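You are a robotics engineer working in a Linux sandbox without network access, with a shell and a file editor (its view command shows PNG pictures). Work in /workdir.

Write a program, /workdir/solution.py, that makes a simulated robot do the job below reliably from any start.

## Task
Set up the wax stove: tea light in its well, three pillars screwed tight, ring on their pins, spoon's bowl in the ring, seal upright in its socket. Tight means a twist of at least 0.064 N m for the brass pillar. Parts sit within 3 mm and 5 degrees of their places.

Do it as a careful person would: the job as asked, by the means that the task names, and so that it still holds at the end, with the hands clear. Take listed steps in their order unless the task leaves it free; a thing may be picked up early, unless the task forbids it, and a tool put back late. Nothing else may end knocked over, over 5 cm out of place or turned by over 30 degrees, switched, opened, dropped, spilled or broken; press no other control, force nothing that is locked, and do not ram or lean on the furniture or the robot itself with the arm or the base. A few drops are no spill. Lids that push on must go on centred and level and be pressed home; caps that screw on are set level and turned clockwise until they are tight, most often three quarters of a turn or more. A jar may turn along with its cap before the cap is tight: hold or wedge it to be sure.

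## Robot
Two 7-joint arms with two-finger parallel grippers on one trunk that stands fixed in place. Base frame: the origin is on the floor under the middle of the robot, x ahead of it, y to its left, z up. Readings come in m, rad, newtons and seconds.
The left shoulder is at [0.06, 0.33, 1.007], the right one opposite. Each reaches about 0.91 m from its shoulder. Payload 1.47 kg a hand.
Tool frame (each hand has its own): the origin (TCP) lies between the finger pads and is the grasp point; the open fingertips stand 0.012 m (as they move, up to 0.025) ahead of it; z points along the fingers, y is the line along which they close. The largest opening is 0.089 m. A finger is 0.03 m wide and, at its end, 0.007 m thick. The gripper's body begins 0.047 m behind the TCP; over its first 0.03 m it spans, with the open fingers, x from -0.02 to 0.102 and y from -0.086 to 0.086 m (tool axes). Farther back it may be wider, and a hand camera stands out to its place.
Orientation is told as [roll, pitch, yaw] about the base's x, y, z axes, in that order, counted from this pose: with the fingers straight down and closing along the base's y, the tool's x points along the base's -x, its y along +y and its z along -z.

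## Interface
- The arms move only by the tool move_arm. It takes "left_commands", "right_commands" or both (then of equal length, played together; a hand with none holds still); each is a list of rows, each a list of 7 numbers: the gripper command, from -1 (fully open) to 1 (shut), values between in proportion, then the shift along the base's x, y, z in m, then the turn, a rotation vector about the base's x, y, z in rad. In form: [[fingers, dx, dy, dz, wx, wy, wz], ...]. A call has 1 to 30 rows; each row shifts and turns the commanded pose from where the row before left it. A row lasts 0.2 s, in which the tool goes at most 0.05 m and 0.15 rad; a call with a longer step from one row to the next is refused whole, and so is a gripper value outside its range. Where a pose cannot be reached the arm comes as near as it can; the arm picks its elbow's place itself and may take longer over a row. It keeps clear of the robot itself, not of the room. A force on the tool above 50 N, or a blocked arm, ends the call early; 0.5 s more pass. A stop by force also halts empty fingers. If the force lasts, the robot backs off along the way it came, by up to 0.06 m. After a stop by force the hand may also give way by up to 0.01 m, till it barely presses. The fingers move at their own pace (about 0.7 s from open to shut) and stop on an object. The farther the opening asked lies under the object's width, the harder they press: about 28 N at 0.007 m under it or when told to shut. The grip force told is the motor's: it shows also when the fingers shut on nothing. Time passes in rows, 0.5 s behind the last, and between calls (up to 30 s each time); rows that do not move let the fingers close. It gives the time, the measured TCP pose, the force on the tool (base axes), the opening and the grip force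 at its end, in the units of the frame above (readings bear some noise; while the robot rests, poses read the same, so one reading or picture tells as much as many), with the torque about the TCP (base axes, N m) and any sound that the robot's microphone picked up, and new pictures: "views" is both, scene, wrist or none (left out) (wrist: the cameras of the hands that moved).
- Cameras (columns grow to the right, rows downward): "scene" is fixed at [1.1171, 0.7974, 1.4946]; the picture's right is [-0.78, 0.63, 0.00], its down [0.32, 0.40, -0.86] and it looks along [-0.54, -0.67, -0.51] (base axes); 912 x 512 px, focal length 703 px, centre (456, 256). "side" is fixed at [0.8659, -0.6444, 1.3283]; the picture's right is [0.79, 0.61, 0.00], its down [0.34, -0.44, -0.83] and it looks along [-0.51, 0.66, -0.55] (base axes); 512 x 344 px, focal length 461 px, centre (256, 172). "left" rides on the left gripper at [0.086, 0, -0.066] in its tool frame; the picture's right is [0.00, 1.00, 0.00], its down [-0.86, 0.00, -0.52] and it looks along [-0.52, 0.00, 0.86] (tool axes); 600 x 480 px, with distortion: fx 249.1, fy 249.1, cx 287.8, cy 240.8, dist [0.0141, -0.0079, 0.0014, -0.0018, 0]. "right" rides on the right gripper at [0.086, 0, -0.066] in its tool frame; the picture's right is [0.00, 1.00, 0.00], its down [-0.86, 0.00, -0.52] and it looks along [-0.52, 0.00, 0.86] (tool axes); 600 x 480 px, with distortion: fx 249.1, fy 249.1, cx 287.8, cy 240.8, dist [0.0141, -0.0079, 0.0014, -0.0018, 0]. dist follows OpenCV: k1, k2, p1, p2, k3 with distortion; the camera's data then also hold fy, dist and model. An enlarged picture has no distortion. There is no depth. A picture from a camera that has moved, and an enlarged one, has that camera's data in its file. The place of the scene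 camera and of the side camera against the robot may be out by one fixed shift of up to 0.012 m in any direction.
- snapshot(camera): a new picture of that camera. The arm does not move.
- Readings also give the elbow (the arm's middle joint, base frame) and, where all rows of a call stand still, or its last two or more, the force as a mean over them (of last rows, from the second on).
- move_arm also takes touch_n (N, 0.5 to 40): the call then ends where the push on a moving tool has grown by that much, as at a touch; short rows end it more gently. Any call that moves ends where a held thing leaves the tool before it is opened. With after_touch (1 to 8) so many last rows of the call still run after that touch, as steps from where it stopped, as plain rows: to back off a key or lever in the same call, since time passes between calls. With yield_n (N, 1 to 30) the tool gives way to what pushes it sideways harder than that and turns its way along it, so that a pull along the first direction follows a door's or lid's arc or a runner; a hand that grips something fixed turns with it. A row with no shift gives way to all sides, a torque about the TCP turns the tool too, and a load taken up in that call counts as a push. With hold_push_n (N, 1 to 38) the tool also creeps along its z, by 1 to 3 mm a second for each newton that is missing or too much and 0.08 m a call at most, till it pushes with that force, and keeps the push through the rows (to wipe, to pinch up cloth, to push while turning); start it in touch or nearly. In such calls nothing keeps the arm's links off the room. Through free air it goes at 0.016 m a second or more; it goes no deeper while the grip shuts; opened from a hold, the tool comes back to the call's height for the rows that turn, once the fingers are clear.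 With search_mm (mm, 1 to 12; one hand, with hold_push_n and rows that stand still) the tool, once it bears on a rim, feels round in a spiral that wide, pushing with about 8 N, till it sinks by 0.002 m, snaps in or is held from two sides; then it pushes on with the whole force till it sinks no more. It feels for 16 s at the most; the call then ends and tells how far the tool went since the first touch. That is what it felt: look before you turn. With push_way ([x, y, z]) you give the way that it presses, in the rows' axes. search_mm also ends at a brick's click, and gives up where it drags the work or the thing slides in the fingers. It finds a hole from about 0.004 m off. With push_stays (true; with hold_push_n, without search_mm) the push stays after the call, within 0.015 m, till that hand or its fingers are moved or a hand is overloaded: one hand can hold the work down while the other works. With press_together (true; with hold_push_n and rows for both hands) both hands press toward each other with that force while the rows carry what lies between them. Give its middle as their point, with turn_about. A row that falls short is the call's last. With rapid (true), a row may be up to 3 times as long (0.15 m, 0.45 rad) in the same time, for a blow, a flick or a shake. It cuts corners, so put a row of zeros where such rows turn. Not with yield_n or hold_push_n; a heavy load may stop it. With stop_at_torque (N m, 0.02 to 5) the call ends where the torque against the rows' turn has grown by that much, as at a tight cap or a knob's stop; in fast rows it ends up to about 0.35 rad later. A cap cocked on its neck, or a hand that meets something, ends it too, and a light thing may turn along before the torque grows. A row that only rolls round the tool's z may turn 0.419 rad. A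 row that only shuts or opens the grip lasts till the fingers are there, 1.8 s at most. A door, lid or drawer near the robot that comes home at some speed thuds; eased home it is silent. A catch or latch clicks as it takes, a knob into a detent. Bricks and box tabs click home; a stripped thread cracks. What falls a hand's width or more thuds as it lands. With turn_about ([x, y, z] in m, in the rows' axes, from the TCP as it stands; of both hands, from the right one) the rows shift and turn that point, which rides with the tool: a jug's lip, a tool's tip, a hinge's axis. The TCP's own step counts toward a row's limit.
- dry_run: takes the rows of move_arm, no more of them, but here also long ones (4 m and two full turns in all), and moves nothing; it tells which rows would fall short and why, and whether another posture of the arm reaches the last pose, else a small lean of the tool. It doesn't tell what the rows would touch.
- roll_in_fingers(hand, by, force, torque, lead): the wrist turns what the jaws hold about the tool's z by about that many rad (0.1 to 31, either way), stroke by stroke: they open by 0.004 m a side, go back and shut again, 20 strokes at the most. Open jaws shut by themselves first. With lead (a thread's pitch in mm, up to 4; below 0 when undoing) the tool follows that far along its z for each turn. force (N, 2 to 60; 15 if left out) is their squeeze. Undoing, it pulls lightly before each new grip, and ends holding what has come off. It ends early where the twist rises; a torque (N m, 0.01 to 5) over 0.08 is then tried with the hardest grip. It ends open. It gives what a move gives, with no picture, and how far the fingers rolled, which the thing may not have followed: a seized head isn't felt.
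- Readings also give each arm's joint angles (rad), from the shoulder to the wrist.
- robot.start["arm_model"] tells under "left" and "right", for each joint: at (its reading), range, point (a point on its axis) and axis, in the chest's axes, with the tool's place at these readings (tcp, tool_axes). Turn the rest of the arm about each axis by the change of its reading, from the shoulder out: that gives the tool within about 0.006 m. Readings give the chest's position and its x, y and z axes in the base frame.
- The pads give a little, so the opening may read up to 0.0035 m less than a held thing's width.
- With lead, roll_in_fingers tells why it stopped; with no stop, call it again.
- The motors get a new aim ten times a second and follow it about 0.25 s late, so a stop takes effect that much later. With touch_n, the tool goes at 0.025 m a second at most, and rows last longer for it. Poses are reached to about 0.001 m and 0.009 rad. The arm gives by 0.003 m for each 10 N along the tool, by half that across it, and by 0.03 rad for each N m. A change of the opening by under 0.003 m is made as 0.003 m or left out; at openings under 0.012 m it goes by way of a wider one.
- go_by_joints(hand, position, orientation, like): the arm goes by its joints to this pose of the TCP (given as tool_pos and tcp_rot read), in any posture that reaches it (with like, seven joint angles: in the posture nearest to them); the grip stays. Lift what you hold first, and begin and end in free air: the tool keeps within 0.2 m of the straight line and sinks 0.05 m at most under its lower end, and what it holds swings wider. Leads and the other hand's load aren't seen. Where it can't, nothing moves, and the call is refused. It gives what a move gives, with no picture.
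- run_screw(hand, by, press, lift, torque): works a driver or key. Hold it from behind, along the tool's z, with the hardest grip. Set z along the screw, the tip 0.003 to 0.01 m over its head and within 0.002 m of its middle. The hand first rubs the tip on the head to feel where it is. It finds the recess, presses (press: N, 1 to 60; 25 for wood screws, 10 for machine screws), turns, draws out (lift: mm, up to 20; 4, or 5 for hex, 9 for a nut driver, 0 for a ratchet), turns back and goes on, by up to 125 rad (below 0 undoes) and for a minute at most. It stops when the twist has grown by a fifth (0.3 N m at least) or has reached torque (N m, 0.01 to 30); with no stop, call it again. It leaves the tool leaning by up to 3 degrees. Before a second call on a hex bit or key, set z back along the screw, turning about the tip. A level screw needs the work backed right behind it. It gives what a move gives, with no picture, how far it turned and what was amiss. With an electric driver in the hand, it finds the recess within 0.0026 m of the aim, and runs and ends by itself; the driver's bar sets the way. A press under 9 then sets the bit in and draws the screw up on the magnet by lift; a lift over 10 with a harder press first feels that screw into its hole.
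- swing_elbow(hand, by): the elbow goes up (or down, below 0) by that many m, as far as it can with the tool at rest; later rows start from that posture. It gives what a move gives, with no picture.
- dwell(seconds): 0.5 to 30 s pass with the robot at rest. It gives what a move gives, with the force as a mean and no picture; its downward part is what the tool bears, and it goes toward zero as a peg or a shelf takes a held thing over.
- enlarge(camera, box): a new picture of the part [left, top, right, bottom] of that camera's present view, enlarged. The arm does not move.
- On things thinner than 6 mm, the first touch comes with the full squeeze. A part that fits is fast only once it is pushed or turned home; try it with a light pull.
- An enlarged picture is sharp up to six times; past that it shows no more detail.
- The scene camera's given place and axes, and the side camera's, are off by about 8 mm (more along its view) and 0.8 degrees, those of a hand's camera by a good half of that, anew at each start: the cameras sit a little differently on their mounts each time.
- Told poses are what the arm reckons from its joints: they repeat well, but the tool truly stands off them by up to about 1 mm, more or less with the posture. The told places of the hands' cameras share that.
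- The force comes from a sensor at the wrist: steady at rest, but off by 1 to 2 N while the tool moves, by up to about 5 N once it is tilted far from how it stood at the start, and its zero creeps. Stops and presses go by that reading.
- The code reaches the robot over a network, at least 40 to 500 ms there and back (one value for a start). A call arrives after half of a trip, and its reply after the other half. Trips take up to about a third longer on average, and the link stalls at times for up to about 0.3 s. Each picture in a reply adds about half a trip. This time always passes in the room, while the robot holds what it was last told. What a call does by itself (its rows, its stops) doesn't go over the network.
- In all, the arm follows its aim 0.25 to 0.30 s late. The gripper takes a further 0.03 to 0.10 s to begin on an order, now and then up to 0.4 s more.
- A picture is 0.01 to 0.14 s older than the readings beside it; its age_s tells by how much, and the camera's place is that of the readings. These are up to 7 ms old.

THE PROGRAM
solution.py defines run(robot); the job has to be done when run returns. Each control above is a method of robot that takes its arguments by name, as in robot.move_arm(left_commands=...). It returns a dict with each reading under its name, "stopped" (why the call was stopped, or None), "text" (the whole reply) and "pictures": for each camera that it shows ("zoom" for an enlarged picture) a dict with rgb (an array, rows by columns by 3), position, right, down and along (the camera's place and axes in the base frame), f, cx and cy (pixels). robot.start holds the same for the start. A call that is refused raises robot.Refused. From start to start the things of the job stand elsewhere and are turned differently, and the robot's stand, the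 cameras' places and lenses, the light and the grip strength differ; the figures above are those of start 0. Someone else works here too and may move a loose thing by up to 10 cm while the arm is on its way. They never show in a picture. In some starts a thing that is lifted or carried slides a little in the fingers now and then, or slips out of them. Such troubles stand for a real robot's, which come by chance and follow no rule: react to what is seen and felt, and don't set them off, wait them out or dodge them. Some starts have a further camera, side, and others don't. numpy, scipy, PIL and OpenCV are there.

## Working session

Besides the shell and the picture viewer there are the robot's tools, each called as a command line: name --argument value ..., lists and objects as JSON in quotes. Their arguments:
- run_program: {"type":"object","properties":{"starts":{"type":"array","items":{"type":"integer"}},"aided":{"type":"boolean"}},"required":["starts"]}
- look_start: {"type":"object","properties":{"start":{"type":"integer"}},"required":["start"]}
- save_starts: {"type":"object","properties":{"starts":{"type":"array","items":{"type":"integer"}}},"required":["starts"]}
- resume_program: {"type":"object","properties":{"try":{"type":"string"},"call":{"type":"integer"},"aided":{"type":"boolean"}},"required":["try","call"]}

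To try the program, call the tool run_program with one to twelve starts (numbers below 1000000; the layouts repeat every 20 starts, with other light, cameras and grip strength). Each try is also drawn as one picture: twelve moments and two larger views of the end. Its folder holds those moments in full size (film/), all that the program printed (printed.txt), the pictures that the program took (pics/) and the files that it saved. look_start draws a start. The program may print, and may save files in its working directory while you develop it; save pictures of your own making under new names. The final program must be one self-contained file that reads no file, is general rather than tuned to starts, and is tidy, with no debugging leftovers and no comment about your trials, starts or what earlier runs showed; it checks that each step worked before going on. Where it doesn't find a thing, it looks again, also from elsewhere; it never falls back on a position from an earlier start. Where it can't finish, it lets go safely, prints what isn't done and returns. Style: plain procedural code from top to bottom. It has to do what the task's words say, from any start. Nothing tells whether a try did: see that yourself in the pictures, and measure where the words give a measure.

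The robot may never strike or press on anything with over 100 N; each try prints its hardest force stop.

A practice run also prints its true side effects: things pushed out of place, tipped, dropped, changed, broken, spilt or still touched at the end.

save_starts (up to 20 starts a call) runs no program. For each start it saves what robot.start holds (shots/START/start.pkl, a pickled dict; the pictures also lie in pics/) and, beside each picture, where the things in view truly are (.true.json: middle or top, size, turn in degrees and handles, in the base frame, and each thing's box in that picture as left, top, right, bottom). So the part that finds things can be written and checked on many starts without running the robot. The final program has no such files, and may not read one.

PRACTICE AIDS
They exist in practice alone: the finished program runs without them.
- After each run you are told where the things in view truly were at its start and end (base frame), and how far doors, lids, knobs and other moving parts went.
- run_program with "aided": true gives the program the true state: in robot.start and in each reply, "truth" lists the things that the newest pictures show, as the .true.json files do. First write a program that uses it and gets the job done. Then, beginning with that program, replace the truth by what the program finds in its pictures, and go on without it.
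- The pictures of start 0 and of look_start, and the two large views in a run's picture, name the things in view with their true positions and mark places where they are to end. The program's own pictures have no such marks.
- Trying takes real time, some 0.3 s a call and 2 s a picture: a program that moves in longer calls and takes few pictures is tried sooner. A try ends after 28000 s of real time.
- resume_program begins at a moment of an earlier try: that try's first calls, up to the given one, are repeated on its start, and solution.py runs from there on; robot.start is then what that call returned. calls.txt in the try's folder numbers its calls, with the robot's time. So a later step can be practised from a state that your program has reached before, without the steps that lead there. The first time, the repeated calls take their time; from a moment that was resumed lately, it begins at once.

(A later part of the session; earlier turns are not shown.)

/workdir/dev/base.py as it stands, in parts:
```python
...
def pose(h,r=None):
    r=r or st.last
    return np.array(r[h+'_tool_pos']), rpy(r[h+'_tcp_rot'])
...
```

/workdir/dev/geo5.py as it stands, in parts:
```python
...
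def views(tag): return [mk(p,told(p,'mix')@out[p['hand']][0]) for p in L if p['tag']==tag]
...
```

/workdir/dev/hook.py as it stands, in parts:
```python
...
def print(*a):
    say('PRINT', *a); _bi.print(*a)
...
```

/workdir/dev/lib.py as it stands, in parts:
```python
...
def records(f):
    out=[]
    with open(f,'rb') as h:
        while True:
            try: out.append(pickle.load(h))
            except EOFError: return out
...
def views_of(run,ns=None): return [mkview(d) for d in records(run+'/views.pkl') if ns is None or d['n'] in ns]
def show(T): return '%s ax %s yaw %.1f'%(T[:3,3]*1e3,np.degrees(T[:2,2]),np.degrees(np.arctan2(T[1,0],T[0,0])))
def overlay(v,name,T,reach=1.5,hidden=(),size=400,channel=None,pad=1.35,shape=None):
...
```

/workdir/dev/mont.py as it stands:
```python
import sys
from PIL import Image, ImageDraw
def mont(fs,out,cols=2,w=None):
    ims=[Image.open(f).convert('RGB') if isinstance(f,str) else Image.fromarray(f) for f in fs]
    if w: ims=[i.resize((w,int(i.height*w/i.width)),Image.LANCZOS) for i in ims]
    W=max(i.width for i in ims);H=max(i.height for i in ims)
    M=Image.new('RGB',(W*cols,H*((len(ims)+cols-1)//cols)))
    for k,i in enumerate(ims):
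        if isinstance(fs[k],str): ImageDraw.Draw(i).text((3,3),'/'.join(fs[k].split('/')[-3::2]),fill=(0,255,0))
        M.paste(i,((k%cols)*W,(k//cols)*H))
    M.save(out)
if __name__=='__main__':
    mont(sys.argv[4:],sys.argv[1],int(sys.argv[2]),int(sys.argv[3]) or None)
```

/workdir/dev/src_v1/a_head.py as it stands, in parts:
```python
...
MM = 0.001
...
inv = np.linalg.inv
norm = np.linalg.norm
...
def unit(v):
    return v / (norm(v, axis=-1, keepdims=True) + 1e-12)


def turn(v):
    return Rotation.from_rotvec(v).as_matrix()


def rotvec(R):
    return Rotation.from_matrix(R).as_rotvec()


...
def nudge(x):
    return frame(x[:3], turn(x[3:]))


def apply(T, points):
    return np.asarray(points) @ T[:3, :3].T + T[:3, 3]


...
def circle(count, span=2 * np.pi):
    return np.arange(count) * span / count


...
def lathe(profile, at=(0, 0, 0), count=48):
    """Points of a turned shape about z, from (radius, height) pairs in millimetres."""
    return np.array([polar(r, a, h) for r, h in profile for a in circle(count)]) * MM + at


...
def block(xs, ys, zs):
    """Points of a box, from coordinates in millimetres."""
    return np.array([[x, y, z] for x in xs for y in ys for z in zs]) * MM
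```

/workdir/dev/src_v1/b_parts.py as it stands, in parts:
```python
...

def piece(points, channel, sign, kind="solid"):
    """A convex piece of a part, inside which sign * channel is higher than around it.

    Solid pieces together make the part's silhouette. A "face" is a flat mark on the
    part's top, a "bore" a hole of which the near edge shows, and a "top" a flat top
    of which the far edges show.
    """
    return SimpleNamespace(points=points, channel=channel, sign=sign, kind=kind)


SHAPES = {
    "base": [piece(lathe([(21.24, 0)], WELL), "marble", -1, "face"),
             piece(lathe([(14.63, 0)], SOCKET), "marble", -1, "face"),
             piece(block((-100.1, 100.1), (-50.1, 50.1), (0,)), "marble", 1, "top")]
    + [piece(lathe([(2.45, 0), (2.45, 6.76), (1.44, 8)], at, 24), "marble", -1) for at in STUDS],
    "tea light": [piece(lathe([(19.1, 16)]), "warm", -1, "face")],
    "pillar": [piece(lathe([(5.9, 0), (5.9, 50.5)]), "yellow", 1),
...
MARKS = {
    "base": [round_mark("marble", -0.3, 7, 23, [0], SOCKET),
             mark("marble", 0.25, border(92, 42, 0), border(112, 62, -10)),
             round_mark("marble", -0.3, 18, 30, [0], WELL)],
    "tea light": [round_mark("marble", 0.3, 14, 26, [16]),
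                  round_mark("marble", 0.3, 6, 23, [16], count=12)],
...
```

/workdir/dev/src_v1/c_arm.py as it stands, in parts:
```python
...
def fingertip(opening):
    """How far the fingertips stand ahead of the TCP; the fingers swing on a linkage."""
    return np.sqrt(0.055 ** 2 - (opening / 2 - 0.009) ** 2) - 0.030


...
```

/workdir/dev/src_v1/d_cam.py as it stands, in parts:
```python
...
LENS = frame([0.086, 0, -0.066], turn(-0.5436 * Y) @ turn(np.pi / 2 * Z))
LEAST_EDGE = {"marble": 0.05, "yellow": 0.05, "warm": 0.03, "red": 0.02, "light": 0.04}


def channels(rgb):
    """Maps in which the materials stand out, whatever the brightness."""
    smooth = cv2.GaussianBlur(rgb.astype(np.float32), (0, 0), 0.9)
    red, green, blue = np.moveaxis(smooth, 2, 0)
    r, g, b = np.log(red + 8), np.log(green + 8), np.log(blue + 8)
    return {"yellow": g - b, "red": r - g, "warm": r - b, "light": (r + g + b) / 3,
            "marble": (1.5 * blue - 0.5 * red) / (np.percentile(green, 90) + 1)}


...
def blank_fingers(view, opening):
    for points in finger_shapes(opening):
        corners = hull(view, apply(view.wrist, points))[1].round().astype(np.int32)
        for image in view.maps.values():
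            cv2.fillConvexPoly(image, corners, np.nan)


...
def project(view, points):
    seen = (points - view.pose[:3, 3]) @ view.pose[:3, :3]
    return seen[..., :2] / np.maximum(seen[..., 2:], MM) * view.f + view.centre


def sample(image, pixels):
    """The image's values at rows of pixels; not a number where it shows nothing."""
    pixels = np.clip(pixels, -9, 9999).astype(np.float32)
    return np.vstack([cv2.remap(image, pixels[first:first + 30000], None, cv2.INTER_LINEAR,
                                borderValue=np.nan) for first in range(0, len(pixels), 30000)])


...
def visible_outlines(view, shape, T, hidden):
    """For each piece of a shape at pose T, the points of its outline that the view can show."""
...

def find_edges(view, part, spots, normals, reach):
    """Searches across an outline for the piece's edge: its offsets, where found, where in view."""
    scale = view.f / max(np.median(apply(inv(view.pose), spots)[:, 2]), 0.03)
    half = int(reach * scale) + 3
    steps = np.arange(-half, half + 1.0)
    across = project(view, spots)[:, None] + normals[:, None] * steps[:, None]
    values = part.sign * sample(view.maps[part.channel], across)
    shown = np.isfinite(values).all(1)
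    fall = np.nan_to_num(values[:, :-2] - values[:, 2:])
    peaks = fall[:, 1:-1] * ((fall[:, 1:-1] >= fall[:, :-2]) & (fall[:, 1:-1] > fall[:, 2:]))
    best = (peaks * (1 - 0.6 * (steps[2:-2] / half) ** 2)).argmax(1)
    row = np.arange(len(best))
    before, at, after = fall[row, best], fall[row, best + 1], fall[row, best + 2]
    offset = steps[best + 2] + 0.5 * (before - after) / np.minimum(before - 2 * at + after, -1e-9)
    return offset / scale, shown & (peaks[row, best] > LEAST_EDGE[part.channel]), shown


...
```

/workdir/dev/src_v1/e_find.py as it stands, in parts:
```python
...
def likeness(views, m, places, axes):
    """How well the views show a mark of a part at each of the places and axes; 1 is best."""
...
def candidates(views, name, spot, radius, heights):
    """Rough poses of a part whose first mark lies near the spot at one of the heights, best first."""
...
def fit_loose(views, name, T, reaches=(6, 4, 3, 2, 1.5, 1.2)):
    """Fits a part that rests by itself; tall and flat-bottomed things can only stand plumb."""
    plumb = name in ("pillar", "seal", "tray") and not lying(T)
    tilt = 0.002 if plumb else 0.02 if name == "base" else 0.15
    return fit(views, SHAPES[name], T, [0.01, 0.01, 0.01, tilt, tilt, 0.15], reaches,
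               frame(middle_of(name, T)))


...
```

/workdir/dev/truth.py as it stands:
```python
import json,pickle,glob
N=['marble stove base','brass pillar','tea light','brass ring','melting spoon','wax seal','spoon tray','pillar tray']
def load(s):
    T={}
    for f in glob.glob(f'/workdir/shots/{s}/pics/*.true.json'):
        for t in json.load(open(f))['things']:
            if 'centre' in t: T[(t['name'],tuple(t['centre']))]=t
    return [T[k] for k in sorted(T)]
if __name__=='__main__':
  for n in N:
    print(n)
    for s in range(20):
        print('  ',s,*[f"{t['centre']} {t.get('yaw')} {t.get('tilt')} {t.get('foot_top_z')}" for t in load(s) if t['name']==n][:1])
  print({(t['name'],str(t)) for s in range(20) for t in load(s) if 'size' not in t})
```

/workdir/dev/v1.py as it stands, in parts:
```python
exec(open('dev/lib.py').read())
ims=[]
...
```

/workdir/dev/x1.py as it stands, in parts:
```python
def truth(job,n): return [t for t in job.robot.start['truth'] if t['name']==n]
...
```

```bash
cd /workdir; python3 - <<'EOF'
import re
p='src/d_cam.py'; s=open(p).read()
s=s.replace('''LEAST_EDGE = {"marble": 0.05, "yellow": 0.05, "warm": 0.03, "red": 0.02, "light": 0.04}
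''','''LEAST_FALL = {"marble": 0.08, "yellow": 0.08, "red": 0.03, "light": 0.06}
LEAST_CHANGE = 0.035
''')
s=s.replace('''    return {"yellow": g - b, "red": r - g, "warm": r - b, "light": (r + g + b) / 3,
''','''    return {"colour": smooth, "yellow": g - b, "red": r - g, "light": (r + g + b) / 3,
''')
s=s.replace('''            cv2.fillConvexPoly(image, corners, np.nan)''','''            cv2.fillConvexPoly(image, corners, [np.nan] * 3)''')
s=s.replace('''borderValue=np.nan) for first''','''borderValue=[np.nan] * 3) for first''')
i=s.index('def find_edges')
s=s[:i]+'''def pixel_size(view, spots):
    return max(np.median(apply(inv(view.pose), spots)[:, 2]), 0.03) / view.f


def edge_profiles(view, part, spots, normals, steps):
    """Across an outline: how fast the colour changes, and how much that is like the piece's edge."""
    across = project(view, spots)[:, None] + normals[:, None] * steps[:, None]
    along = (normals[:, ::-1] * [1, -1])[:, None]
    colour = np.mean([sample(view.maps["colour"], across + s * along) for s in (-2, 0, 2)], 0)
    change = norm(colour[:, 3:-1] - colour[:, 1:-3], axis=2)
    strength = change / (norm(colour[:, 2:-2], axis=2) + 40) / LEAST_CHANGE
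    if part.channel:
        values = part.sign * sample(view.maps[part.channel], across)
        strength = np.minimum(strength, (values[:, :-4] - values[:, 4:]) / LEAST_FALL[part.channel])
    return change, strength


def find_edges(view, part, spots, normals, reach):
    """Searches across an outline for the piece's edge: its offsets, where found, where in view."""
    size = pixel_size(view, spots)
    half = int(reach / size) + 2
    steps = np.arange(-half - 3, half + 4.0)
    change, strength = edge_profiles(view, part, spots, normals, steps)
    shown = np.isfinite(strength[:, half - 1:half + 4]).all(1)
    before, at, after = change[:, :-2], change[:, 1:-1], change[:, 2:]
    strength = np.where((at >= before) & (at > after) & (strength[:, 1:-1] > 1), strength[:, 1:-1], 0)
    merit = strength / (strength + 1.5) * (1 - 0.6 * (steps[3:-3] / half) ** 2)
    best = np.arange(len(spots)), merit.argmax(1)
    bend = np.minimum(before[best] - 2 * at[best] + after[best], -1e-9)
    offset = steps[3:-3][best[1]] + 0.5 * (before[best] - after[best]) / bend
    return offset * size, shown & (merit[best] > 0), shown


def fit(views, shape, T, spread, reaches, basis=None, hidden=()):
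    """Moves a shape from pose T till its outlines lie on the edges in the views.

    spread is how far it may plausibly shift and turn along the axes of basis (its own
    frame if none is given). Gives the pose and the share of the outline that is matched.
    """
    basis = T if basis is None else basis
    local, x, matched = inv(basis) @ T, np.zeros(6), 0.0
    prior = np.diag(np.asarray(spread, float) ** -2.0)
    for reach in np.array(reaches) * MM:
        slopes, offsets, blurs, total = [], [], [], 0
        for view in views:
            for part, spots, normals in visible_outlines(view, shape, T, list(hidden)):
                offset, found, shown = find_edges(view, part, spots, normals, reach)
                seen = apply(inv(view.pose), spots)
                push = np.c_[normals, -(normals * seen[:, :2] / seen[:, 2:]).sum(1)]
                push = push @ view.pose[:3, :3].T @ basis[:3, :3]
                arm = apply(inv(basis), spots) - x[:3]
                slopes.append(np.c_[push, np.cross(arm, push)][found])
                offsets.append(offset[found])
                blurs.append(np.full(found.sum(), np.hypot(0.35 * MM, pixel_size(view, spots))))
                total += shown.sum()
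        if sum(map(len, offsets)) < 12:
            return T, 0.0
        J, r, blur, step = np.vstack(slopes), np.concatenate(offsets), np.concatenate(blurs), np.zeros(6)
        for share in (1, 0.5, 0.3, 0.2, 0.2):
            softness = np.maximum(share * reach, 0.4 * blur)
            weight = 1 / (1 + ((r - J @ step) / softness) ** 2) / np.maximum(blur, reach) ** 2
            step = np.linalg.solve((J.T * weight) @ J + prior, (J.T * weight) @ r - prior @ x)
        x = np.r_[x[:3] + step[:3], rotvec(turn(step[3:]) @ turn(x[3:]))]
        T = basis @ nudge(x) @ local
        matched = (abs(r - J @ step) < np.maximum(blur, 0.4 * reach)).sum() / total
    return T, matched


'''
open(p,'w').write(s)
p='src/b_parts.py'; s=open(p).read()
s=s.replace('''"tea light": [piece(lathe([(19.1, 16)]), "warm", -1, "face")],''','''"tea light": [piece(lathe([(19.1, 0), (19.1, 16)])), piece(lathe([(19.1, 16)]), kind="face")],''')
s=s.replace('def piece(points, channel, sign, kind="solid"):','def piece(points, channel=None, sign=0, kind="solid"):')
open(p,'w').write(s)
p='dev/lib.py'; s=open(p).read()
open(p,'w').write(s)
EOF
cat > dev/t3.py <<'EOF'
# detection test on the survey pairs of earlier runs, against start truth
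exec(open('dev/lib.py').read())
import time,re
TN={'base':'marble stove base','tea light':'tea light','pillar':'brass pillar','ring':'brass ring','spoon':'melting spoon','seal':'wax seal'}
MID={'base':[0,0,-7],'tea light':[0,0,8],'pillar':[0,0,28.5],'ring':[0,0,3.5],'spoon':[42.5,0,-1.8],'seal':[0,0,42],'tray':[0,0,8]}
names=sys.argv[1].split(',')
for run in sys.argv[2:]:
    s=int(run.split('start')[1]); pairs=[]
    for l in open(run+'/dbg.txt'):
        m=re.search(r'detect seal \[(\d+), (\d+)\]',l)
        if m: pairs.append((int(m[1]),int(m[2])))
    for pr in pairs[:4]:
        V=views_of(run,pr); d=V[0].pose[:3,2]; 
        # aim point: nearest point of the two optical axes
        A=[];b=[]
        for v in V:
            d=unit(v.pose[:3,:3]@np.r_[(np.array([299.5,239.5])-v.centre)/v.f,1]); P=np.eye(3)-np.outer(d,d); A.append(P); b.append(P@v.pose[:3,3])
        spot=np.linalg.lstsq(np.vstack(A),np.concatenate(b),rcond=None)[0]; rad=.22 if norm(V[0].pose[:3,3]-spot)>.33 else .16
        for name in names:
            t0=time.time(); rests={"tray": [16], "base": range(4, 46, 6)}.get(name, range(5, 52, 6))
            C=candidates(V,name,spot,rad,.759+np.array(rests)*MM)
            tr=[t for t in truth(s%20) if t['name']==TN.get(name) or name=='tray' and t['name'] in('pillar tray','spoon tray')]
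            out=[]
            for T in C:
                T2,q=fit_loose(V,name,T)
                lk=np.mean([likeness(V,m,T2[None,:3,3],T2[:3,:3]) for m in MARKS[name]])
                e=min((apply(T2,np.array(MID[name])*MM)-t['centre'] for t in tr),key=norm)
                out.append('%s%.2f/%.2f%s'%('*' if norm(e)<.016 else ' ',lk,q,'(%.0f %.0f %.0f%s)'%(*e*1e3,'L' if T2[2,2]<.5 else '') if norm(e)<.016 else ''))
            print(s,pr[0],name,'%.1fs'%(time.time()-t0),*out)
EOF
python3 dev/t3.py "pillar,tea light" runs/009_*
```

```text
20 25 pillar 1.2s  0.45/0.14  0.43/0.18  0.39/0.22  0.43/0.18  0.50/0.21  0.47/0.18  0.30/0.23  0.47/0.24  0.56/0.26
20 25 tea light 0.5s  0.54/0.26  0.36/0.35  0.31/0.52  0.45/0.24  0.42/0.36
20 47 pillar 1.0s *0.91/0.91(-1 0 0) *0.87/0.98(0 0 0) *0.86/1.00(0 0 -0) *0.87/0.97(0 0 -0) *0.91/0.89(-1 0 1) *0.86/1.00(0 0 -0) *0.62/0.61(-1 1 -14) *0.93/0.73(-1 0 -4) *0.76/0.66(-0 0 -12)
20 47 tea light 0.4s *1.00/0.77(-0 0 -2) *1.00/0.76(-0 0 -1)  0.77/0.23  0.81/0.24  0.70/0.24
20 53 pillar 0.7s *0.80/0.98(-1 0 -0) *0.76/0.83(1 0 -2) *0.80/0.98(-1 0 -0) *0.61/0.67(4 1 -11) *0.71/0.62(-1 0 -13)  0.56/0.32 *0.49/0.44(11 3 11)  0.28/0.34  0.54/0.16
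20 53 tea light 0.4s *1.00/0.70(-1 -1 -1) *1.00/0.71(-1 -0 -1) *0.96/0.48(-1 -6 8)  0.78/0.14  0.72/0.25
20 97 pillar 1.0s  0.41/0.31  0.00/0.24  -0.19/0.19  0.16/0.14  0.35/0.26  0.13/0.09  0.15/0.14  0.27/0.24  0.45/0.22
20 97 tea light 0.4s  0.79/0.68  0.63/0.40  0.63/0.37  0.60/0.31  0.52/0.52
23 25 pillar 1.0s  0.40/0.21  0.48/0.12  0.47/0.27  0.47/0.23  0.33/0.23  0.40/0.45  0.47/0.30  0.36/0.25  0.43/0.30
23 25 tea light 0.5s  0.66/0.30  0.58/0.49  0.61/0.20  0.46/0.39  0.52/0.32
23 47 pillar 1.0s *0.93/0.95(-1 -0 -1) *0.87/0.95(-0 -0 -1) *0.87/0.95(-0 -0 -1) *0.91/0.74(-1 -0 -5) *0.86/0.93(-1 -0 -1) *0.86/0.93(-1 -0 -1) *0.68/0.67(-1 -0 -14) *0.94/0.83(0 -0 3) *0.90/0.78(0 -0 -6)
23 47 tea light 0.6s *1.00/0.64(-1 -1 -3) *1.00/0.64(-1 -1 -3) *1.00/0.65(-1 -1 -2)  0.77/0.18  0.66/0.28
23 53 pillar 0.8s *0.82/0.98(-1 0 -1) *0.84/1.00(-0 0 -1) *0.84/0.95(-1 0 -1) *0.83/0.98(-1 0 -1) *0.84/1.00(-0 0 -2) *0.84/0.95(-1 0 -1) *0.69/0.61(-1 0 -11) *0.84/1.00(-0 0 -1) *0.82/0.98(-1 0 -1)
23 53 tea light 0.4s *1.00/0.69(-1 -2 -1) *1.00/0.68(-1 -2 -1)  0.63/0.36 *0.75/0.55(3 5 -13) *1.00/0.48(-2 -5 4)
23 93 pillar 0.9s  -0.32/0.09  0.29/0.07  0.11/0.20  -0.11/0.07  -0.26/0.13  -0.06/0.16  -0.12/0.00  0.40/0.15  0.15/0.07
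23 93 tea light 0.3s  0.80/0.75  0.62/0.37  0.64/0.29  0.58/0.30  0.62/0.27
24 26 pillar 0.9s  0.48/0.17  0.13/0.17  0.49/0.23  0.41/0.18  0.34/0.17  0.33/0.18  0.30/0.18  0.52/0.14  0.45/0.28
24 26 tea light 0.5s  0.52/0.22  0.54/0.19  0.39/0.20  0.51/0.21  0.45/0.35
24 48 pillar 0.9s *0.92/0.98(-0 1 -1) *0.92/1.00(0 0 -1) *0.88/0.97(0 -0 -1) *0.92/1.00(0 0 -1) *0.91/0.98(-0 1 -1) *0.88/0.98(0 -0 -1) *0.92/0.97(0 0 -2) *0.92/0.98(-0 1 -1)  0.60/0.61
24 48 tea light 0.6s *1.00/0.72(0 -1 -1) *1.00/0.70(0 0 -2) *1.00/0.70(1 -1 -1)  0.69/0.29  0.65/0.46
24 54 pillar 0.8s *0.86/0.89(0 0 -2) *0.89/0.95(0 -0 -1) *0.82/1.00(0 1 -1) *0.82/1.00(0 1 -1)  0.75/0.42 *0.76/0.74(-1 -1 2) *0.91/0.75(2 1 -6) *0.85/0.87(0 0 -2) *0.59/0.37(5 2 15)
24 54 tea light 0.3s *1.00/0.75(0 -1 -1) *1.00/0.74(0 -1 -1) *1.00/0.67(1 -1 -0) *0.60/0.30(1 11 1) *0.75/0.39(-3 -7 9)
24 78 pillar 0.7s *0.87/0.82(0 0 -1) *0.90/0.90(0 -0 -1) *0.80/1.00(-0 0 -1) *0.80/1.00(-0 0 -1) *0.90/0.90(0 -0 -1) *0.87/0.82(0 0 -1) *0.83/0.58(0 -0 -10) *0.70/0.45(6 3 -13)  0.59/0.33
24 78 tea light 0.4s  1.00/0.74  1.00/0.75  1.00/0.74  0.83/0.47  0.49/0.37
39 25 pillar 1.1s  0.52/0.14  0.52/0.11  0.37/0.22  0.34/0.29  0.35/0.24  0.46/0.19  0.50/0.19  0.52/0.20  0.34/0.24
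39 25 tea light 0.6s  0.74/0.31  0.66/0.42  0.61/0.36  0.67/0.34  0.67/0.39
39 47 pillar 1.0s *0.91/0.94(0 -0 1) *0.91/0.91(1 -0 0) *0.91/0.98(1 -0 1) *0.91/0.94(0 -0 1) *0.90/0.93(1 -0 0) *0.91/0.98(1 -0 1) *0.86/0.63(0 -0 7) *0.83/0.64(1 -0 -11) *0.92/0.74(0 -0 -4)
39 47 tea light 0.6s *1.00/0.70(0 -0 -1) *1.00/0.74(0 -1 -0) *0.98/0.58(3 2 -4) *1.00/0.54(-2 -4 4)  0.70/0.41
39 53 pillar 0.8s *0.85/0.98(0 0 -0) *0.83/1.00(0 0 -1) *0.82/1.00(-0 0 -0) *0.85/0.97(0 0 0) *0.82/1.00(-0 0 -0) *0.83/1.00(0 0 -0) *0.82/0.70(0 0 -7) *0.84/0.79(1 0 1) *0.85/0.81(-0 0 -3)
39 53 tea light 0.3s *1.00/0.68(0 -0 -1) *1.00/0.67(0 -0 -1) *1.00/0.65(0 -0 -1)  0.68/0.51 *0.78/0.26(-1 -4 13)
39 93 pillar 0.9s *0.87/1.00(0 0 -1) *0.84/1.00(-0 0 -0) *0.85/1.00(0 0 0) *0.87/1.00(0 0 -1) *0.85/0.98(0 0 0) *0.84/1.00(-0 0 -0) *0.88/0.72(0 0 -8) *0.84/0.75(-0 1 -6) *0.65/0.58(0 0 -12)
39 93 tea light 0.4s  0.52/0.37  0.50/0.36  0.52/0.23  0.59/0.29  0.48/0.24
```

```bash
cd /workdir; python3 dev/t3.py "ring,spoon,seal,tray" runs/009_* | cut -c1-200
```

```text
20 25 ring 0.9s *1.00/0.87(0 -0 1) *1.00/0.89(0 -0 1) *1.00/0.88(0 -0 1) *0.69/0.41(-4 -5 -11)  0.56/0.32
20 25 spoon 1.8s *0.78/0.75(-1 -0 5) *0.83/0.61(0 -1 3) *0.79/0.59(1 3 -2) *0.74/0.36(1 -4 -4) *0.62/0.54(-4 4 14)
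20 25 seal 1.1s *0.63/0.84(0 -0 2) *0.63/0.84(0 -0 2) *0.62/0.80(0 -0 2)  0.29/0.24  0.23/0.24
20 25 tray 1.3s *0.74/0.68(-1 -2 -7) *0.73/0.68(-1 -2 -7)  0.42/0.41  0.43/0.35  0.44/0.39  0.54/0.38  0.49/0.32
20 47 ring 0.9s  0.43/0.23  0.43/0.20  0.44/0.16  0.34/0.17  0.37/0.17
20 47 spoon 2.0s  0.59/0.25  0.52/0.27  0.60/0.27  0.58/0.27  0.44/0.28
20 47 seal 1.0s  0.49/0.21  0.21/0.17  0.31/0.20  0.33/0.22  0.54/0.42
20 47 tray 1.3s *0.90/0.56(0 -0 -5) *0.87/0.56(0 -0 -5)  0.21/0.23  0.60/0.20  0.57/0.20  0.53/0.34  0.55/0.23
20 53 ring 0.7s  0.41/0.14  0.23/0.13  0.21/0.13  0.21/0.15  0.29/0.14
20 53 spoon 1.7s  0.44/0.19  0.39/0.19  0.50/0.23  0.49/0.18  0.51/0.22
20 53 seal 1.0s  0.17/0.20  0.46/0.12  0.41/0.23  0.32/0.18  0.36/0.15
20 53 tray 1.2s *0.82/0.61(1 1 -2)  0.44/0.37 *0.55/0.64(-12 9 4)  0.28/0.34  0.57/0.23  0.42/0.29  0.41/0.37
20 97 ring 0.6s  0.33/0.11  0.31/0.22  0.25/0.15  0.25/0.14
20 97 spoon 1.5s  0.40/0.19  0.47/0.15  0.46/0.21  0.46/0.38  0.43/0.41
20 97 seal 0.9s  0.18/0.25  0.42/0.25  0.43/0.16  0.36/0.30  0.21/0.30
20 97 tray 1.3s *0.02/0.97(-12 6 2)  -0.27/0.58  0.12/0.03  0.16/0.06  0.42/0.09  -0.07/0.24  -0.23/0.07
23 25 ring 0.9s *1.00/0.87(-1 0 0) *1.00/0.88(-1 0 0)  0.62/0.33  0.61/0.42 *1.00/0.88(-1 0 0)
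23 25 spoon 2.2s *0.83/0.96(1 0 -1) *0.80/0.58(-2 -1 -3) *0.83/0.95(1 0 -1) *0.66/0.46(10 -2 -9) *0.73/0.56(5 -1 -6)
23 25 seal 1.0s *0.77/0.94(0 1 1) *0.77/0.94(0 1 1) *0.77/0.94(0 1 1) *0.77/0.94(0 1 1)  0.46/0.15
23 25 tray 1.2s *0.63/0.69(-0 -0 -4) *0.65/0.68(-0 -0 -4)  0.60/0.34  0.50/0.28  0.40/0.24 *0.45/0.40(-9 11 -2)  0.44/0.32
23 47 ring 0.8s  0.44/0.17  0.33/0.14  0.43/0.18  0.27/0.16  0.34/0.18
23 47 spoon 1.6s  0.57/0.26  0.60/0.25  0.52/0.21  0.63/0.25  0.48/0.30
23 47 seal 1.0s  0.32/0.22  0.58/0.31  0.35/0.24  0.38/0.26  0.12/0.16
23 47 tray 1.0s *0.89/0.52(-1 0 -6) *0.86/0.51(-1 1 -6)  0.54/0.31  0.53/0.26  0.46/0.19  0.41/0.21  0.47/0.20
23 53 ring 0.6s  0.36/0.15  0.34/0.15  0.26/0.16  0.29/0.10  0.30/0.14
23 53 spoon 1.5s  0.62/0.24  0.63/0.33  0.64/0.23  0.62/0.25  0.41/0.29
23 53 seal 0.9s  0.60/0.22  0.59/0.20  0.53/0.20  0.54/0.19  0.52/0.22
23 53 tray 1.4s *0.86/0.66(-1 -0 -1) *0.83/0.65(-1 -0 -1)  0.51/0.27  0.52/0.23  0.54/0.28  0.51/0.32  0.46/0.22
23 93 ring 0.7s  0.20/0.11  0.20/0.09  0.39/0.12  0.36/0.06  0.30/0.15
23 93 spoon 1.6s  0.53/0.29  0.49/0.28  0.53/0.27  0.55/0.20  0.54/0.26
23 93 seal 0.9s  0.50/0.23  0.37/0.23  0.48/0.24  0.41/0.25  0.47/0.21
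23 93 tray 1.2s *0.29/0.50(13 -2 -1)  -0.14/0.34  0.37/0.10  0.21/0.44  -0.06/0.30  0.48/0.13  -0.16/0.42
24 26 ring 0.9s *0.99/0.88(-0 -0 2) *0.99/0.88(-0 -0 2) *0.93/0.44(3 -1 -1) *0.99/0.89(-0 -0 2) *0.69/0.38(-2 -5 -12)
24 26 spoon 1.7s *0.80/0.77(2 -1 5) *0.80/0.79(2 -1 6) *0.74/0.53(0 -1 -1) *0.73/0.40(-2 -5 -2) *0.79/0.47(2 5 3)
24 26 seal 1.1s *0.76/0.84(-0 -0 3) *0.76/0.85(-0 -0 3) *0.75/0.85(-0 -0 3)  0.35/0.19  0.29/0.16
24 26 tray 1.4s *0.67/0.65(-0 -1 -4) *0.37/0.65(-0 -1 -4)  0.60/0.42  0.46/0.12  0.31/0.26  0.29/0.31  0.15/0.29
24 48 ring 0.9s  0.45/0.27  0.31/0.14  0.42/0.22  0.33/0.16  0.36/0.21
24 48 spoon 1.9s  0.58/0.23  0.51/0.23  0.46/0.26  0.55/0.28  0.53/0.42
24 48 seal 1.2s  0.55/0.25  0.56/0.30  0.49/0.20  0.61/0.24  0.47/0.21
24 48 tray 1.4s *0.89/0.55(1 2 -7) *0.87/0.58(-0 -0 -6)  0.52/0.29  0.42/0.34  0.52/0.25  0.47/0.27  0.12/0.13
24 54 ring 0.7s  0.35/0.13  0.31/0.15  0.25/0.12  0.26/0.14  0.33/0.13
24 54 spoon 1.7s  0.36/0.34  0.46/0.17  0.47/0.19  0.49/0.16  0.45/0.29
24 54 seal 0.9s  0.52/0.24  0.53/0.17  0.36/0.10  0.48/0.15  0.06/0.17
24 54 tray 1.4s *0.88/0.87(-0 -0 -1)  0.67/0.54  0.57/0.41 *0.88/0.92(-1 1 -7)  0.58/0.50  0.55/0.42  0.58/0.47
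24 78 ring 0.7s  0.36/0.14  0.37/0.14  0.34/0.13  0.35/0.18  0.22/0.10
24 78 spoon 1.8s  0.50/0.26  0.42/0.25  0.49/0.25  0.44/0.18  0.48/0.14
24 78 seal 0.9s  0.54/0.25  0.38/0.15  0.37/0.15  0.45/0.16  0.33/0.24
24 78 tray 1.4s *0.89/0.92(-0 -0 -1)  0.65/0.54  0.60/0.56  0.56/0.45 *0.89/0.91(-1 1 -7)  0.58/0.54  0.54/0.41
39 25 ring 0.8s *0.97/0.95(-1 0 -0) *0.97/0.94(-1 0 -0) *0.97/0.90(-1 0 -0)  0.66/0.35 *0.98/0.80(-1 -0 -0)
39 25 spoon 1.9s *0.96/0.93(1 -0 -1) *0.96/0.93(1 -0 -1) *0.96/0.93(1 -0 -1) *0.89/0.48(-1 6 0) *0.91/0.46(-0 -4 0)
39 25 seal 1.2s *0.71/0.84(-0 0 1) *0.71/0.84(-0 0 1) *0.71/0.85(-0 0 1)  0.50/0.38  0.40/0.15
39 25 tray 1.3s *0.72/0.65(-1 0 -5) *0.65/0.66(-1 0 -5) *0.46/0.41(-9 -8 -6)  0.48/0.32 *0.46/0.37(-8 -12 -6) *0.40/0.35(-13 8 -5)  0.39/0.29
39 47 ring 0.8s  0.31/0.17  0.28/0.16  0.35/0.18  0.33/0.25  0.30/0.19
39 47 spoon 1.5s  0.56/0.41  0.55/0.31  0.59/0.32  0.60/0.26  0.45/0.39
39 47 seal 1.0s  0.38/0.24  0.34/0.28  0.49/0.29  0.30/0.19  0.56/0.28
39 47 tray 1.3s *0.86/0.53(2 2 -5) *0.84/0.54(2 3 -5)  0.49/0.30  0.45/0.34  0.37/0.33 *0.41/0.39(-11 -2 -3)  0.46/0.28
39 53 ring 0.6s  0.37/0.17  0.38/0.13  0.31/0.12  0.27/0.14
39 53 spoon 1.6s  0.63/0.27  0.61/0.28  0.51/0.23  0.51/0.32  0.55/0.26
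39 53 seal 0.9s  0.18/0.25  0.35/0.22  0.34/0.25  0.38/0.19  0.33/0.24
39 53 tray 1.0s *0.90/0.94(-0 1 -0) *0.89/0.94(-0 1 -0)  0.55/0.32  0.54/0.34  0.52/0.35  0.55/0.30  0.50/0.33
39 93 ring 0.5s  0.29/0.13  0.25/0.11  0.28/0.19  0.16/0.17  0.28/0.15
39 93 spoon 1.6s  0.66/0.21  0.70/0.27  0.55/0.24  0.50/0.26  0.53/0.20
39 93 seal 0.8s  0.36/0.28  0.42/0.21  0.18/0.24  0.38/0.24  0.17/0.27
39 93 tray 1.2s *0.89/0.65(0 1 -0)  0.59/0.27  0.57/0.23  0.53/0.18  0.54/0.23  0.44/0.29  0.51/0.21
```

```bash
cd /workdir; grep -h CAL runs/009_*/dbg.txt | cut -c1-200; cat > dev/v1.py <<'EOF'
exec(open('dev/lib.py').read())
ims=[]
for run,ns in (('runs/009_start24',[11,14]),('runs/009_start20',[14]),('runs/009_start39',[14])):
    for v in views_of(run,ns):
        for side in (-1,1):
            half,tip=v.gap/2/MM,fingertip(v.gap)/MM
            c=project(v,apply(v.wrist,np.array([5,side*(half+3),tip-8])*MM)); k=4; size=400
            im=cv2.warpAffine(v.rgb,np.array([[k,0,size/2-k*c[0]],[0,k,size/2-k*c[1]]]),(size,size),flags=cv2.INTER_CUBIC)
            im=(255*(im/255.)**.6).astype(np.uint8)
            P=project(v,apply(v.wrist,block((-15,15),(side*half,side*(half+7)),(tip,tip-15))))
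            for p in P: cv2.circle(im,tuple(((p-c)*k+size/2).round().astype(int).tolist()),2,(0,255,0),-1)
            ims.append(im)
mont(ims,'dev/m.png',4,400)
EOF
python3 dev/v1.py
```

```text
  32.6 CAL right True [0.86 1.   0.99 0.92 0.96] [-3.7  3.1  2.1] ax [-0.   0.1] yaw 0.2 base [606.1 -43.3 782.7] ax [-0.8  0.3] yaw 142.2 table 0.7592
  69.7 CAL left True [0.95 1.   0.99 1.   0.99] [ 1.4 -1.9 14.7] ax [-0.  -0.4] yaw -0.1 base [605.5 -41.9 783.1] ax [-0.9  0.2] yaw 142.4 table 0.7596
  32.9 CAL right True [0.88 0.99 1.   0.99 0.99] [ 4.8 -1.6 -1.5] ax [ 0.5 -0. ] yaw 0.1 base [536.5 130.2 781.5] ax [ 0. -0.] yaw -160.7 table 0.7595
  70.9 CAL left True [0.82 0.98 0.97 0.88 0.99] [ 0.3  0.5 -1. ] ax [ 0.  -0.1] yaw -0.1 base [535.8 130.7 781.1] ax [0.1 0. ] yaw -160.5 table 0.7590
  39.4 CAL right True [0.64 0.99 0.99 1.   0.98] [-0.4 -1.6 -1.4] ax [-0.4  0.2] yaw 0.4 base [608.9  52.4 783.1] ax [0.1 0.2] yaw -94.5 table 0.7607
  79.3 CAL left True [0.76 0.99 0.94 1.   0.8 ] [ 0.5  0.7 -1.5] ax [-0.   0.2] yaw -0.0 base [609.   52.1 780.6] ax [-0.1  0.1] yaw -94.4 table 0.7584
  30.3 CAL right True [0.96 0.99 1.   0.91 0.98] [-2.1  2.4  2.9] ax [-0.4 -0.3] yaw -0.0 base [679.6  42.1 783.2] ax [-1.   0.1] yaw -7.0 table 0.7595
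  65.4 CAL left True [0.93 0.99 0.99 0.91 0.99] [-1.6  0.9  0.3] ax [-0.  -0.2] yaw -0.5 base [679.6  43.2 782.7] ax [-1.  -0.1] yaw -7.4 table 0.7590
```

View /workdir/dev/m.png

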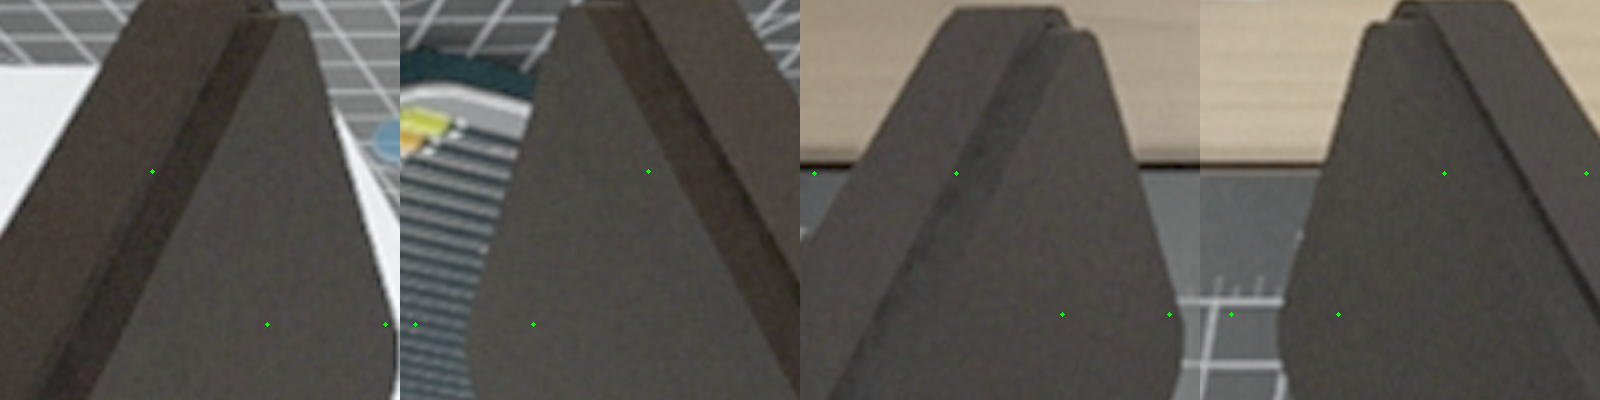

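```bash
cd /workdir; cat > dev/t4.py <<'EOF'
# re-run hand-eye on stored views
exec(open('dev/lib.py').read())
import re
for run in sys.argv[1:]:
    s=int(run.split('start')[1]); F=[f for f in records(run+'/fits.pkl') if f['name']=='base' and f['reaches'][0]==14]
    tb=[t for t in truth(s%20) if t['name']=='marble stove base'][0]
    for k in (0,5):
        sights=[];qs=[];spread=[0.02]*3+[0.03]*3; B=F[k]['T0']
        for f in F[k:k+5]:
            view=views_of(run,f['views'])[0]
            T,_=fit([view],SHAPES['base'][:3],B,spread,(14,10,7,5,3,2)); T,q=fit([view],SHAPES['base'],T,spread,(2,1,.6,.5)); qs.append(q)
            sights.append((view.wrist@LENS,inv(view.pose)@T))
        def misses(x):
            errors=[inv(B@nudge(x[6:]))@c@nudge(x[:6])@seen for c,seen in sights]
            return np.concatenate([np.r_[e[:3,3],.2*rotvec(e[:3,:3])] for e in errors])/MM
        so=least_squares(misses,np.zeros(12),x_scale=MM); b=B@nudge(so.x[6:])
        print(s,view.hand[0],np.array(qs),'std %.2f'%so.fun.std(),'mount',so.x[:3]*1e3,'err',(apply(b,[0,0,-.007])-tb['centre'])*1e3,tb['tilt'],show(b))
EOF
python3 dev/t4.py runs/009_*
```

```text
20 r [0.86 0.98 0.98 0.94 0.93] std 0.23 mount [-3.67  2.92  2.17] err [ 0.2  -1.34 -0.33] 1 [606.1  -43.3  782.67] ax [-0.85  0.29] yaw 142.2
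20 l [0.8  1.   0.93 0.99 0.99] std 0.09 mount [ 1.37 -1.95 14.73] err [-0.36  0.11  0.13] 1 [605.54 -41.86 783.13] ax [-0.84  0.23] yaw 142.5
23 r [0.76 0.92 0.97 0.98 0.99] std 0.07 mount [ 5.17 -1.64 -1.53] err [0.47 0.22 0.53] 0 [536.47 130.21 781.53] ax [ 0.02 -0.05] yaw -160.9
23 l [0.9  0.93 0.98 0.93 0.89] std 0.17 mount [ 0.34  0.59 -1.02] err [-0.17  0.72  0.06] 0 [535.84 130.73 781.06] ax [0.07 0.05] yaw -160.6
24 r [0.82 0.98 1.   1.   0.99] std 0.40 mount [-0.55 -1.62 -1.07] err [-0.16  0.39  1.71] 0 [608.85  52.42 782.71] ax [0.08 0.19] yaw -94.5
24 l [0.77 0.98 0.98 0.99 0.81] std 0.61 mount [-0.19 -0.22 -2.76] err [0.15 0.05 1.01] 0 [609.18  52.04 782.01] ax [ 0.23 -0.07] yaw -94.5
39 r [0.81 0.88 0.94 0.98 0.91] std 0.14 mount [-2.    2.23  2.88] err [-0.26 -0.88  0.17] 1 [679.61  42.12 783.17] ax [-1.09  0.03] yaw -7.1
39 l [0.85 0.95 0.95 0.99 0.95] std 0.13 mount [-1.42  0.86  0.21] err [-0.26  0.19 -0.22] 1 [679.61  43.17 782.78] ax [-1.02 -0.12] yaw -7.5
```

```bash
cd /workdir; sed -i 's/^        print(s,view.hand.*/&\n        if so.fun.std()>.2: print(so.fun.reshape(-1,6))/' dev/t4.py; python3 dev/t4.py runs/009_start24 runs/009_start20; sed -n 1,45p runs/009_start24/dbg.txt | cut -c1-200
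```

```text
24 r [0.82 0.98 1.   1.   0.99] std 0.40 mount [-0.55 -1.62 -1.07] err [-0.16  0.39  1.71] 0 [608.85  52.42 782.71] ax [0.08 0.19] yaw -94.5
[[-0.13  0.13  0.05 -1.58 -0.16 -0.45]
 [ 0.17 -0.02  0.02  1.07  0.31  0.12]
 [-0.14 -0.1  -0.13  0.57 -0.43  0.01]
 [ 0.2  -0.01  0.05 -0.03  0.22  0.17]
 [-0.1  -0.    0.01 -0.03  0.06  0.15]]
24 l [0.77 0.98 0.98 0.99 0.81] std 0.61 mount [-0.19 -0.22 -2.76] err [0.15 0.05 1.01] 0 [609.18  52.04 782.01] ax [ 0.23 -0.07] yaw -94.5
[[-0.2   0.2   0.27 -2.31 -0.34 -0.76]
 [ 0.06 -0.12 -0.09  1.66  0.22  0.06]
 [ 0.3  -0.08 -0.18  0.66  0.85  0.03]
 [-0.21 -0.18 -0.06 -0.23 -0.11  0.02]
 [ 0.06  0.17  0.06  0.22 -0.62  0.66]]
20 r [0.86 0.98 0.98 0.94 0.93] std 0.23 mount [-3.67  2.92  2.17] err [ 0.2  -1.34 -0.33] 1 [606.1  -43.3  782.67] ax [-0.85  0.29] yaw 142.2
[[-0.16  0.31  0.59  0.09 -0.13  0.02]
 [ 0.16 -0.26 -0.39  0.05  0.09  0.07]
 [-0.01 -0.06 -0.25 -0.14  0.13  0.06]
 [-0.39  0.15  0.46  0.04  0.04 -0.12]
 [ 0.41 -0.14 -0.41 -0.04 -0.13 -0.03]]
20 l [0.8  1.   0.93 0.99 0.99] std 0.09 mount [ 1.37 -1.95 14.73] err [-0.36  0.11  0.13] 1 [605.54 -41.86 783.13] ax [-0.84  0.23] yaw 142.5
   6.7 #1 mv30 l  [ 332.8  431.6 1077.8] F [0.1, -0.1, 0.1] gap 88.8 j7 -1.2 
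   7.9 #2 mv2 l  [ 331.   420.3 1080.4] F [0.1, 0.0, 0.0] gap 88.8 j7 -1.4 
  10.0 #3 mv5 r  [ 449.3    1.4 1022. ] F [-0.3, 0.3, -0.1] gap 88.8 j7 -2.5 
  15.2 #6 mv14 r  [ 567.6   93.2 1025.7] F [-0.1, -0.4, 0.2] gap 88.8 j7 -0.9 
  16.5    detect base [5, 8] 1.6s [0.57 0.41 0.59 0.59 0.57] [611.1  50.9 781.3] ax [0.5 0.4] yaw -94.0
  22.4 #9 mv16 r  [527.2  49.7 898.6] F [-0.4, 0.5, 0.2] gap 88.8 j7 -2.6 
  25.7 #12 mv4 r  [602.3  50.3 904.9] F [0.2, -0.3, -0.2] gap 88.8 j7 -2.7 
  29.9 #15 mv9 r  [598.5  75.3 903.5] F [-0.3, 0.0, -0.1] gap 88.8 j7 -1.7 
  34.9 #18 mv12 r  [600.8  39.5 906.4] F [-0.5, 0.4, -0.1] gap 88.8 j7 -0.8 
  38.1 #21 mv3 r  [625.1  74.7 903.1] F [0.6, -0.2, 0.2] gap 88.8 j7 -0.5 
  39.4 CAL right True [0.64 0.99 0.99 1.   0.98] [-0.4 -1.6 -1.4] ax [-0.4  0.2] yaw 0.4 base [608.9  52.4 783.1] ax [0.1 0.2] yaw -94.5 table 0.7607
  42.2 #24 mv5 r  [ 581.6 -102.2 1022.6] F [0.1, 0.1, -0.3] gap 88.8 j7 -1.0 
  47.2 #27 mv13 r  [ 434.3 -157.1 1022.5] F [0.0, 0.0, 0.1] gap 88.8 j7 -2.0 
  48.4    detect tea light [26, 29] 0.5s [0.17 0.   0.   0.15 0.16] 
  48.4    detect pillar [26, 29] 1.1s [0.12 0.14 0.17 0.23 0.16 0.14 0.17 0.17 0.17] 
  48.4    detect ring [26, 29] 0.9s [0.52 0.52 0.2  0.4  0.23] [ 608.2 -144.2  781.7] ax [ 0.1 -2.1] yaw 28.1
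  48.4    detect spoon [26, 29] 1.7s [0.51 0.64 0.42 0.25 0.27] [501.6 -68.8 772.7] ax [ 0.1 -5. ] yaw -100.1
  48.4    detect seal [26, 29] 1.1s [0.49 0.45 0.43 0.14 0.13] [ 557.8 -287.   761.7] ax [ 0. -0.] yaw -0.0
  48.4    detect tray [26, 29] 1.4s [0.45 0.45 0.28 0.1  0.09 0.15 0.15] 
  58.5 #30 mv11 r  [ 329.6 -420.5 1081.5] F [-0.4, 0.0, -0.2] gap 88.8 j7 -1.0 
  62.4 #31 mv15 l  [525.8  41.6 900. ] F [0.2, 0.0, 0.0] gap 88.8 j7 -2.1 
  65.7 #34 mv4 l  [599.9  50.3 908.7] F [-0.2, -0.2, -0.1] gap 88.8 j7 -2.6 
  70.0 #37 mv9 l  [602.6  35.8 887.7] F [0.4, -0.4, 0.0] gap 88.8 j7 -1.4 
  74.8 #40 mv12 l  [597.1  62.9 908. ] F [1.0, 0.7, 0.2] gap 88.8 j7 -0.5 
  78.1 #43 mv4 l  [642.5  22.6 901.9] F [-0.1, 0.3, 1.0] gap 88.8 j7 -0.3 
  79.3 CAL left True [0.76 0.99 0.94 1.   0.8 ] [ 0.5  0.7 -1.5] ax [-0.   0.2] yaw -0.0 base [609.   52.1 780.6] ax [-0.1  0.1] yaw -94.4 table 0.7584
  81.9 #46 mv6 l  [ 620.2  231.1 1020.5] F [0.4, 0.3, 0.2] gap 88.8 j7 -0.7 
  86.9 #49 mv13 l  [ 464.   250.9 1020.3] F [0.4, -0.4, -0.1] gap 88.8 j7 -2.3 
  88.2    detect tea light [48, 51] 0.5s [0.66 0.7  0.68 0.18 0.33] [552.9 387.1 767.3] ax [ 1.  -3.8] yaw -0.1
  88.2    detect pillar [48, 51] 0.9s [0.3  0.3  0.33 0.24 0.37 0.24 0.3  0.33 0.24] 
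  88.2    detect ring [48, 51] 0.8s [0.1  0.16 0.11 0.13 0.13] 
  88.2    detect spoon [48, 51] 1.8s [0.18 0.14 0.12 0.3  0.17] 
  88.2    detect seal [48, 51] 1.0s [0.13 0.2  0.15 0.12 0.15] 
  88.2    detect tray [48, 51] 1.3s [0.49 0.49 0.26 0.19 0.24 0.23 0.14] [575.  329.  756.3] ax [-0. -0.] yaw -107.7
  88.2 BRING tea light after call 51
  96.9 #52 mv5 l  [522.9 324.6 968.9] F [0.3, -0.3, 0.0] gap 88.8 j7 -2.0 
 101.8 #55 mv13 l  [619.6 365.8 968.6] F [0.4, 0.0, 0.0] gap 88.8 j7 -0.5 
 103.1    detect tea light [54, 57] 0.3s [0.78 0.79 0.57 0.29 0.7 ] [552.8 386.9 767.1] ax [ 3.6 -1.8] yaw -0.4
 103.1    detect pillar [54, 57] 0.8s [0.42 0.37 0.45 0.4  0.37 0.22 0.4  0.37 0.34] [627.4 369.1 767.2] ax [ 0. -0.] yaw 0.1
 103.1    detect ring [54, 57] 0.6s [0.14 0.12 0.13 0.11 0.1 ] 
 103.1    detect spoon [54, 57] 1.7s [0.19 0.14 0.14 0.11 0.17] 
 103.1    detect seal [54, 57] 0.9s [0.11 0.08 0.09 0.12 0.14] 
 103.1 PLAN tea light left 10.6s cost 0.7 open 52 held [ 7.  -0.  31.1] ax [-0.  0.] yaw 130.4 seat [-42.   0.  -5.] ax [0. 0.] yaw -100.0 lean 0.07 tw 5.31 st 0.442 lean 0.00 tw 2.42 st 0.521
 123.3 #59 mv19 l  [558.5 379.3 889.1] F [0.3, -0.2, 0.4] gap 88.8 j7 2.0 
 124.7 #60 mv1 l  [558.3 380.  889.4] F [0.2, 0.2, 0.1] gap 52.0 j7 2.0 
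```

```bash
cd /workdir; sed -i 's/x_scale=MM); b=/x_scale=MM,loss="cauchy",f_scale=.3); b=/; s/if so.fun.std()>.2/if so.fun.std()>9/' dev/t4.py; python3 dev/t4.py runs/009_*; cat > dev/v1.py <<'EOF'
exec(open('dev/lib.py').read())
run='runs/009_start24'
F=[f for f in records(run+'/fits.pkl') if f['name']=='base' and f['reaches'][0]==2]
ims=[overlay(views_of(run,f['views'])[0],'base',f['T'],2,size=700,pad=1.1) for f in (F[5],F[6])]
mont(ims,'dev/m.png',2,700)
EOF
python3 dev/v1.py
```

```text
20 r [0.86 0.98 0.98 0.94 0.93] std 0.26 mount [-3.73  2.92  2.42] err [ 0.26 -1.49 -0.8 ] 1 [606.15 -43.46 782.2 ] ax [-0.85  0.29] yaw 142.2
20 l [0.8  1.   0.93 0.99 0.99] std 0.09 mount [ 1.33 -1.96 14.74] err [-0.35  0.12  0.11] 1 [605.54 -41.86 783.11] ax [-0.85  0.23] yaw 142.5
23 r [0.76 0.92 0.97 0.98 0.99] std 0.07 mount [ 5.18 -1.64 -1.53] err [0.47 0.22 0.53] 0 [536.47 130.21 781.53] ax [ 0.02 -0.05] yaw -160.9
23 l [0.9  0.93 0.98 0.93 0.89] std 0.17 mount [ 0.34  0.71 -1.2 ] err [-0.17  0.71  0.28] 0 [535.84 130.72 781.28] ax [0.08 0.05] yaw -160.6
24 r [0.82 0.98 1.   1.   0.99] std 0.50 mount [-0.57 -0.97 -1.07] err [-0.13  0.43  1.71] 0 [608.86  52.44 782.71] ax [-0.08  0.08] yaw -94.7
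24 l [0.77 0.98 0.98 0.99 0.81] std 0.77 mount [ 0.61  0.78 -2.7 ] err [0.15 0.04 0.94] 0 [609.15  52.04 781.94] ax [0.   0.03] yaw -94.8
39 r [0.81 0.88 0.94 0.98 0.91] std 0.15 mount [-1.88  2.27  2.88] err [-0.26 -0.87  0.13] 1 [679.61  42.13 783.13] ax [-1.08  0.04] yaw -7.1
39 l [0.85 0.95 0.95 0.99 0.95] std 0.13 mount [-1.38  0.88  0.26] err [-0.25  0.19 -0.28] 1 [679.62  43.18 782.72] ax [-1.03 -0.11] yaw -7.5
```

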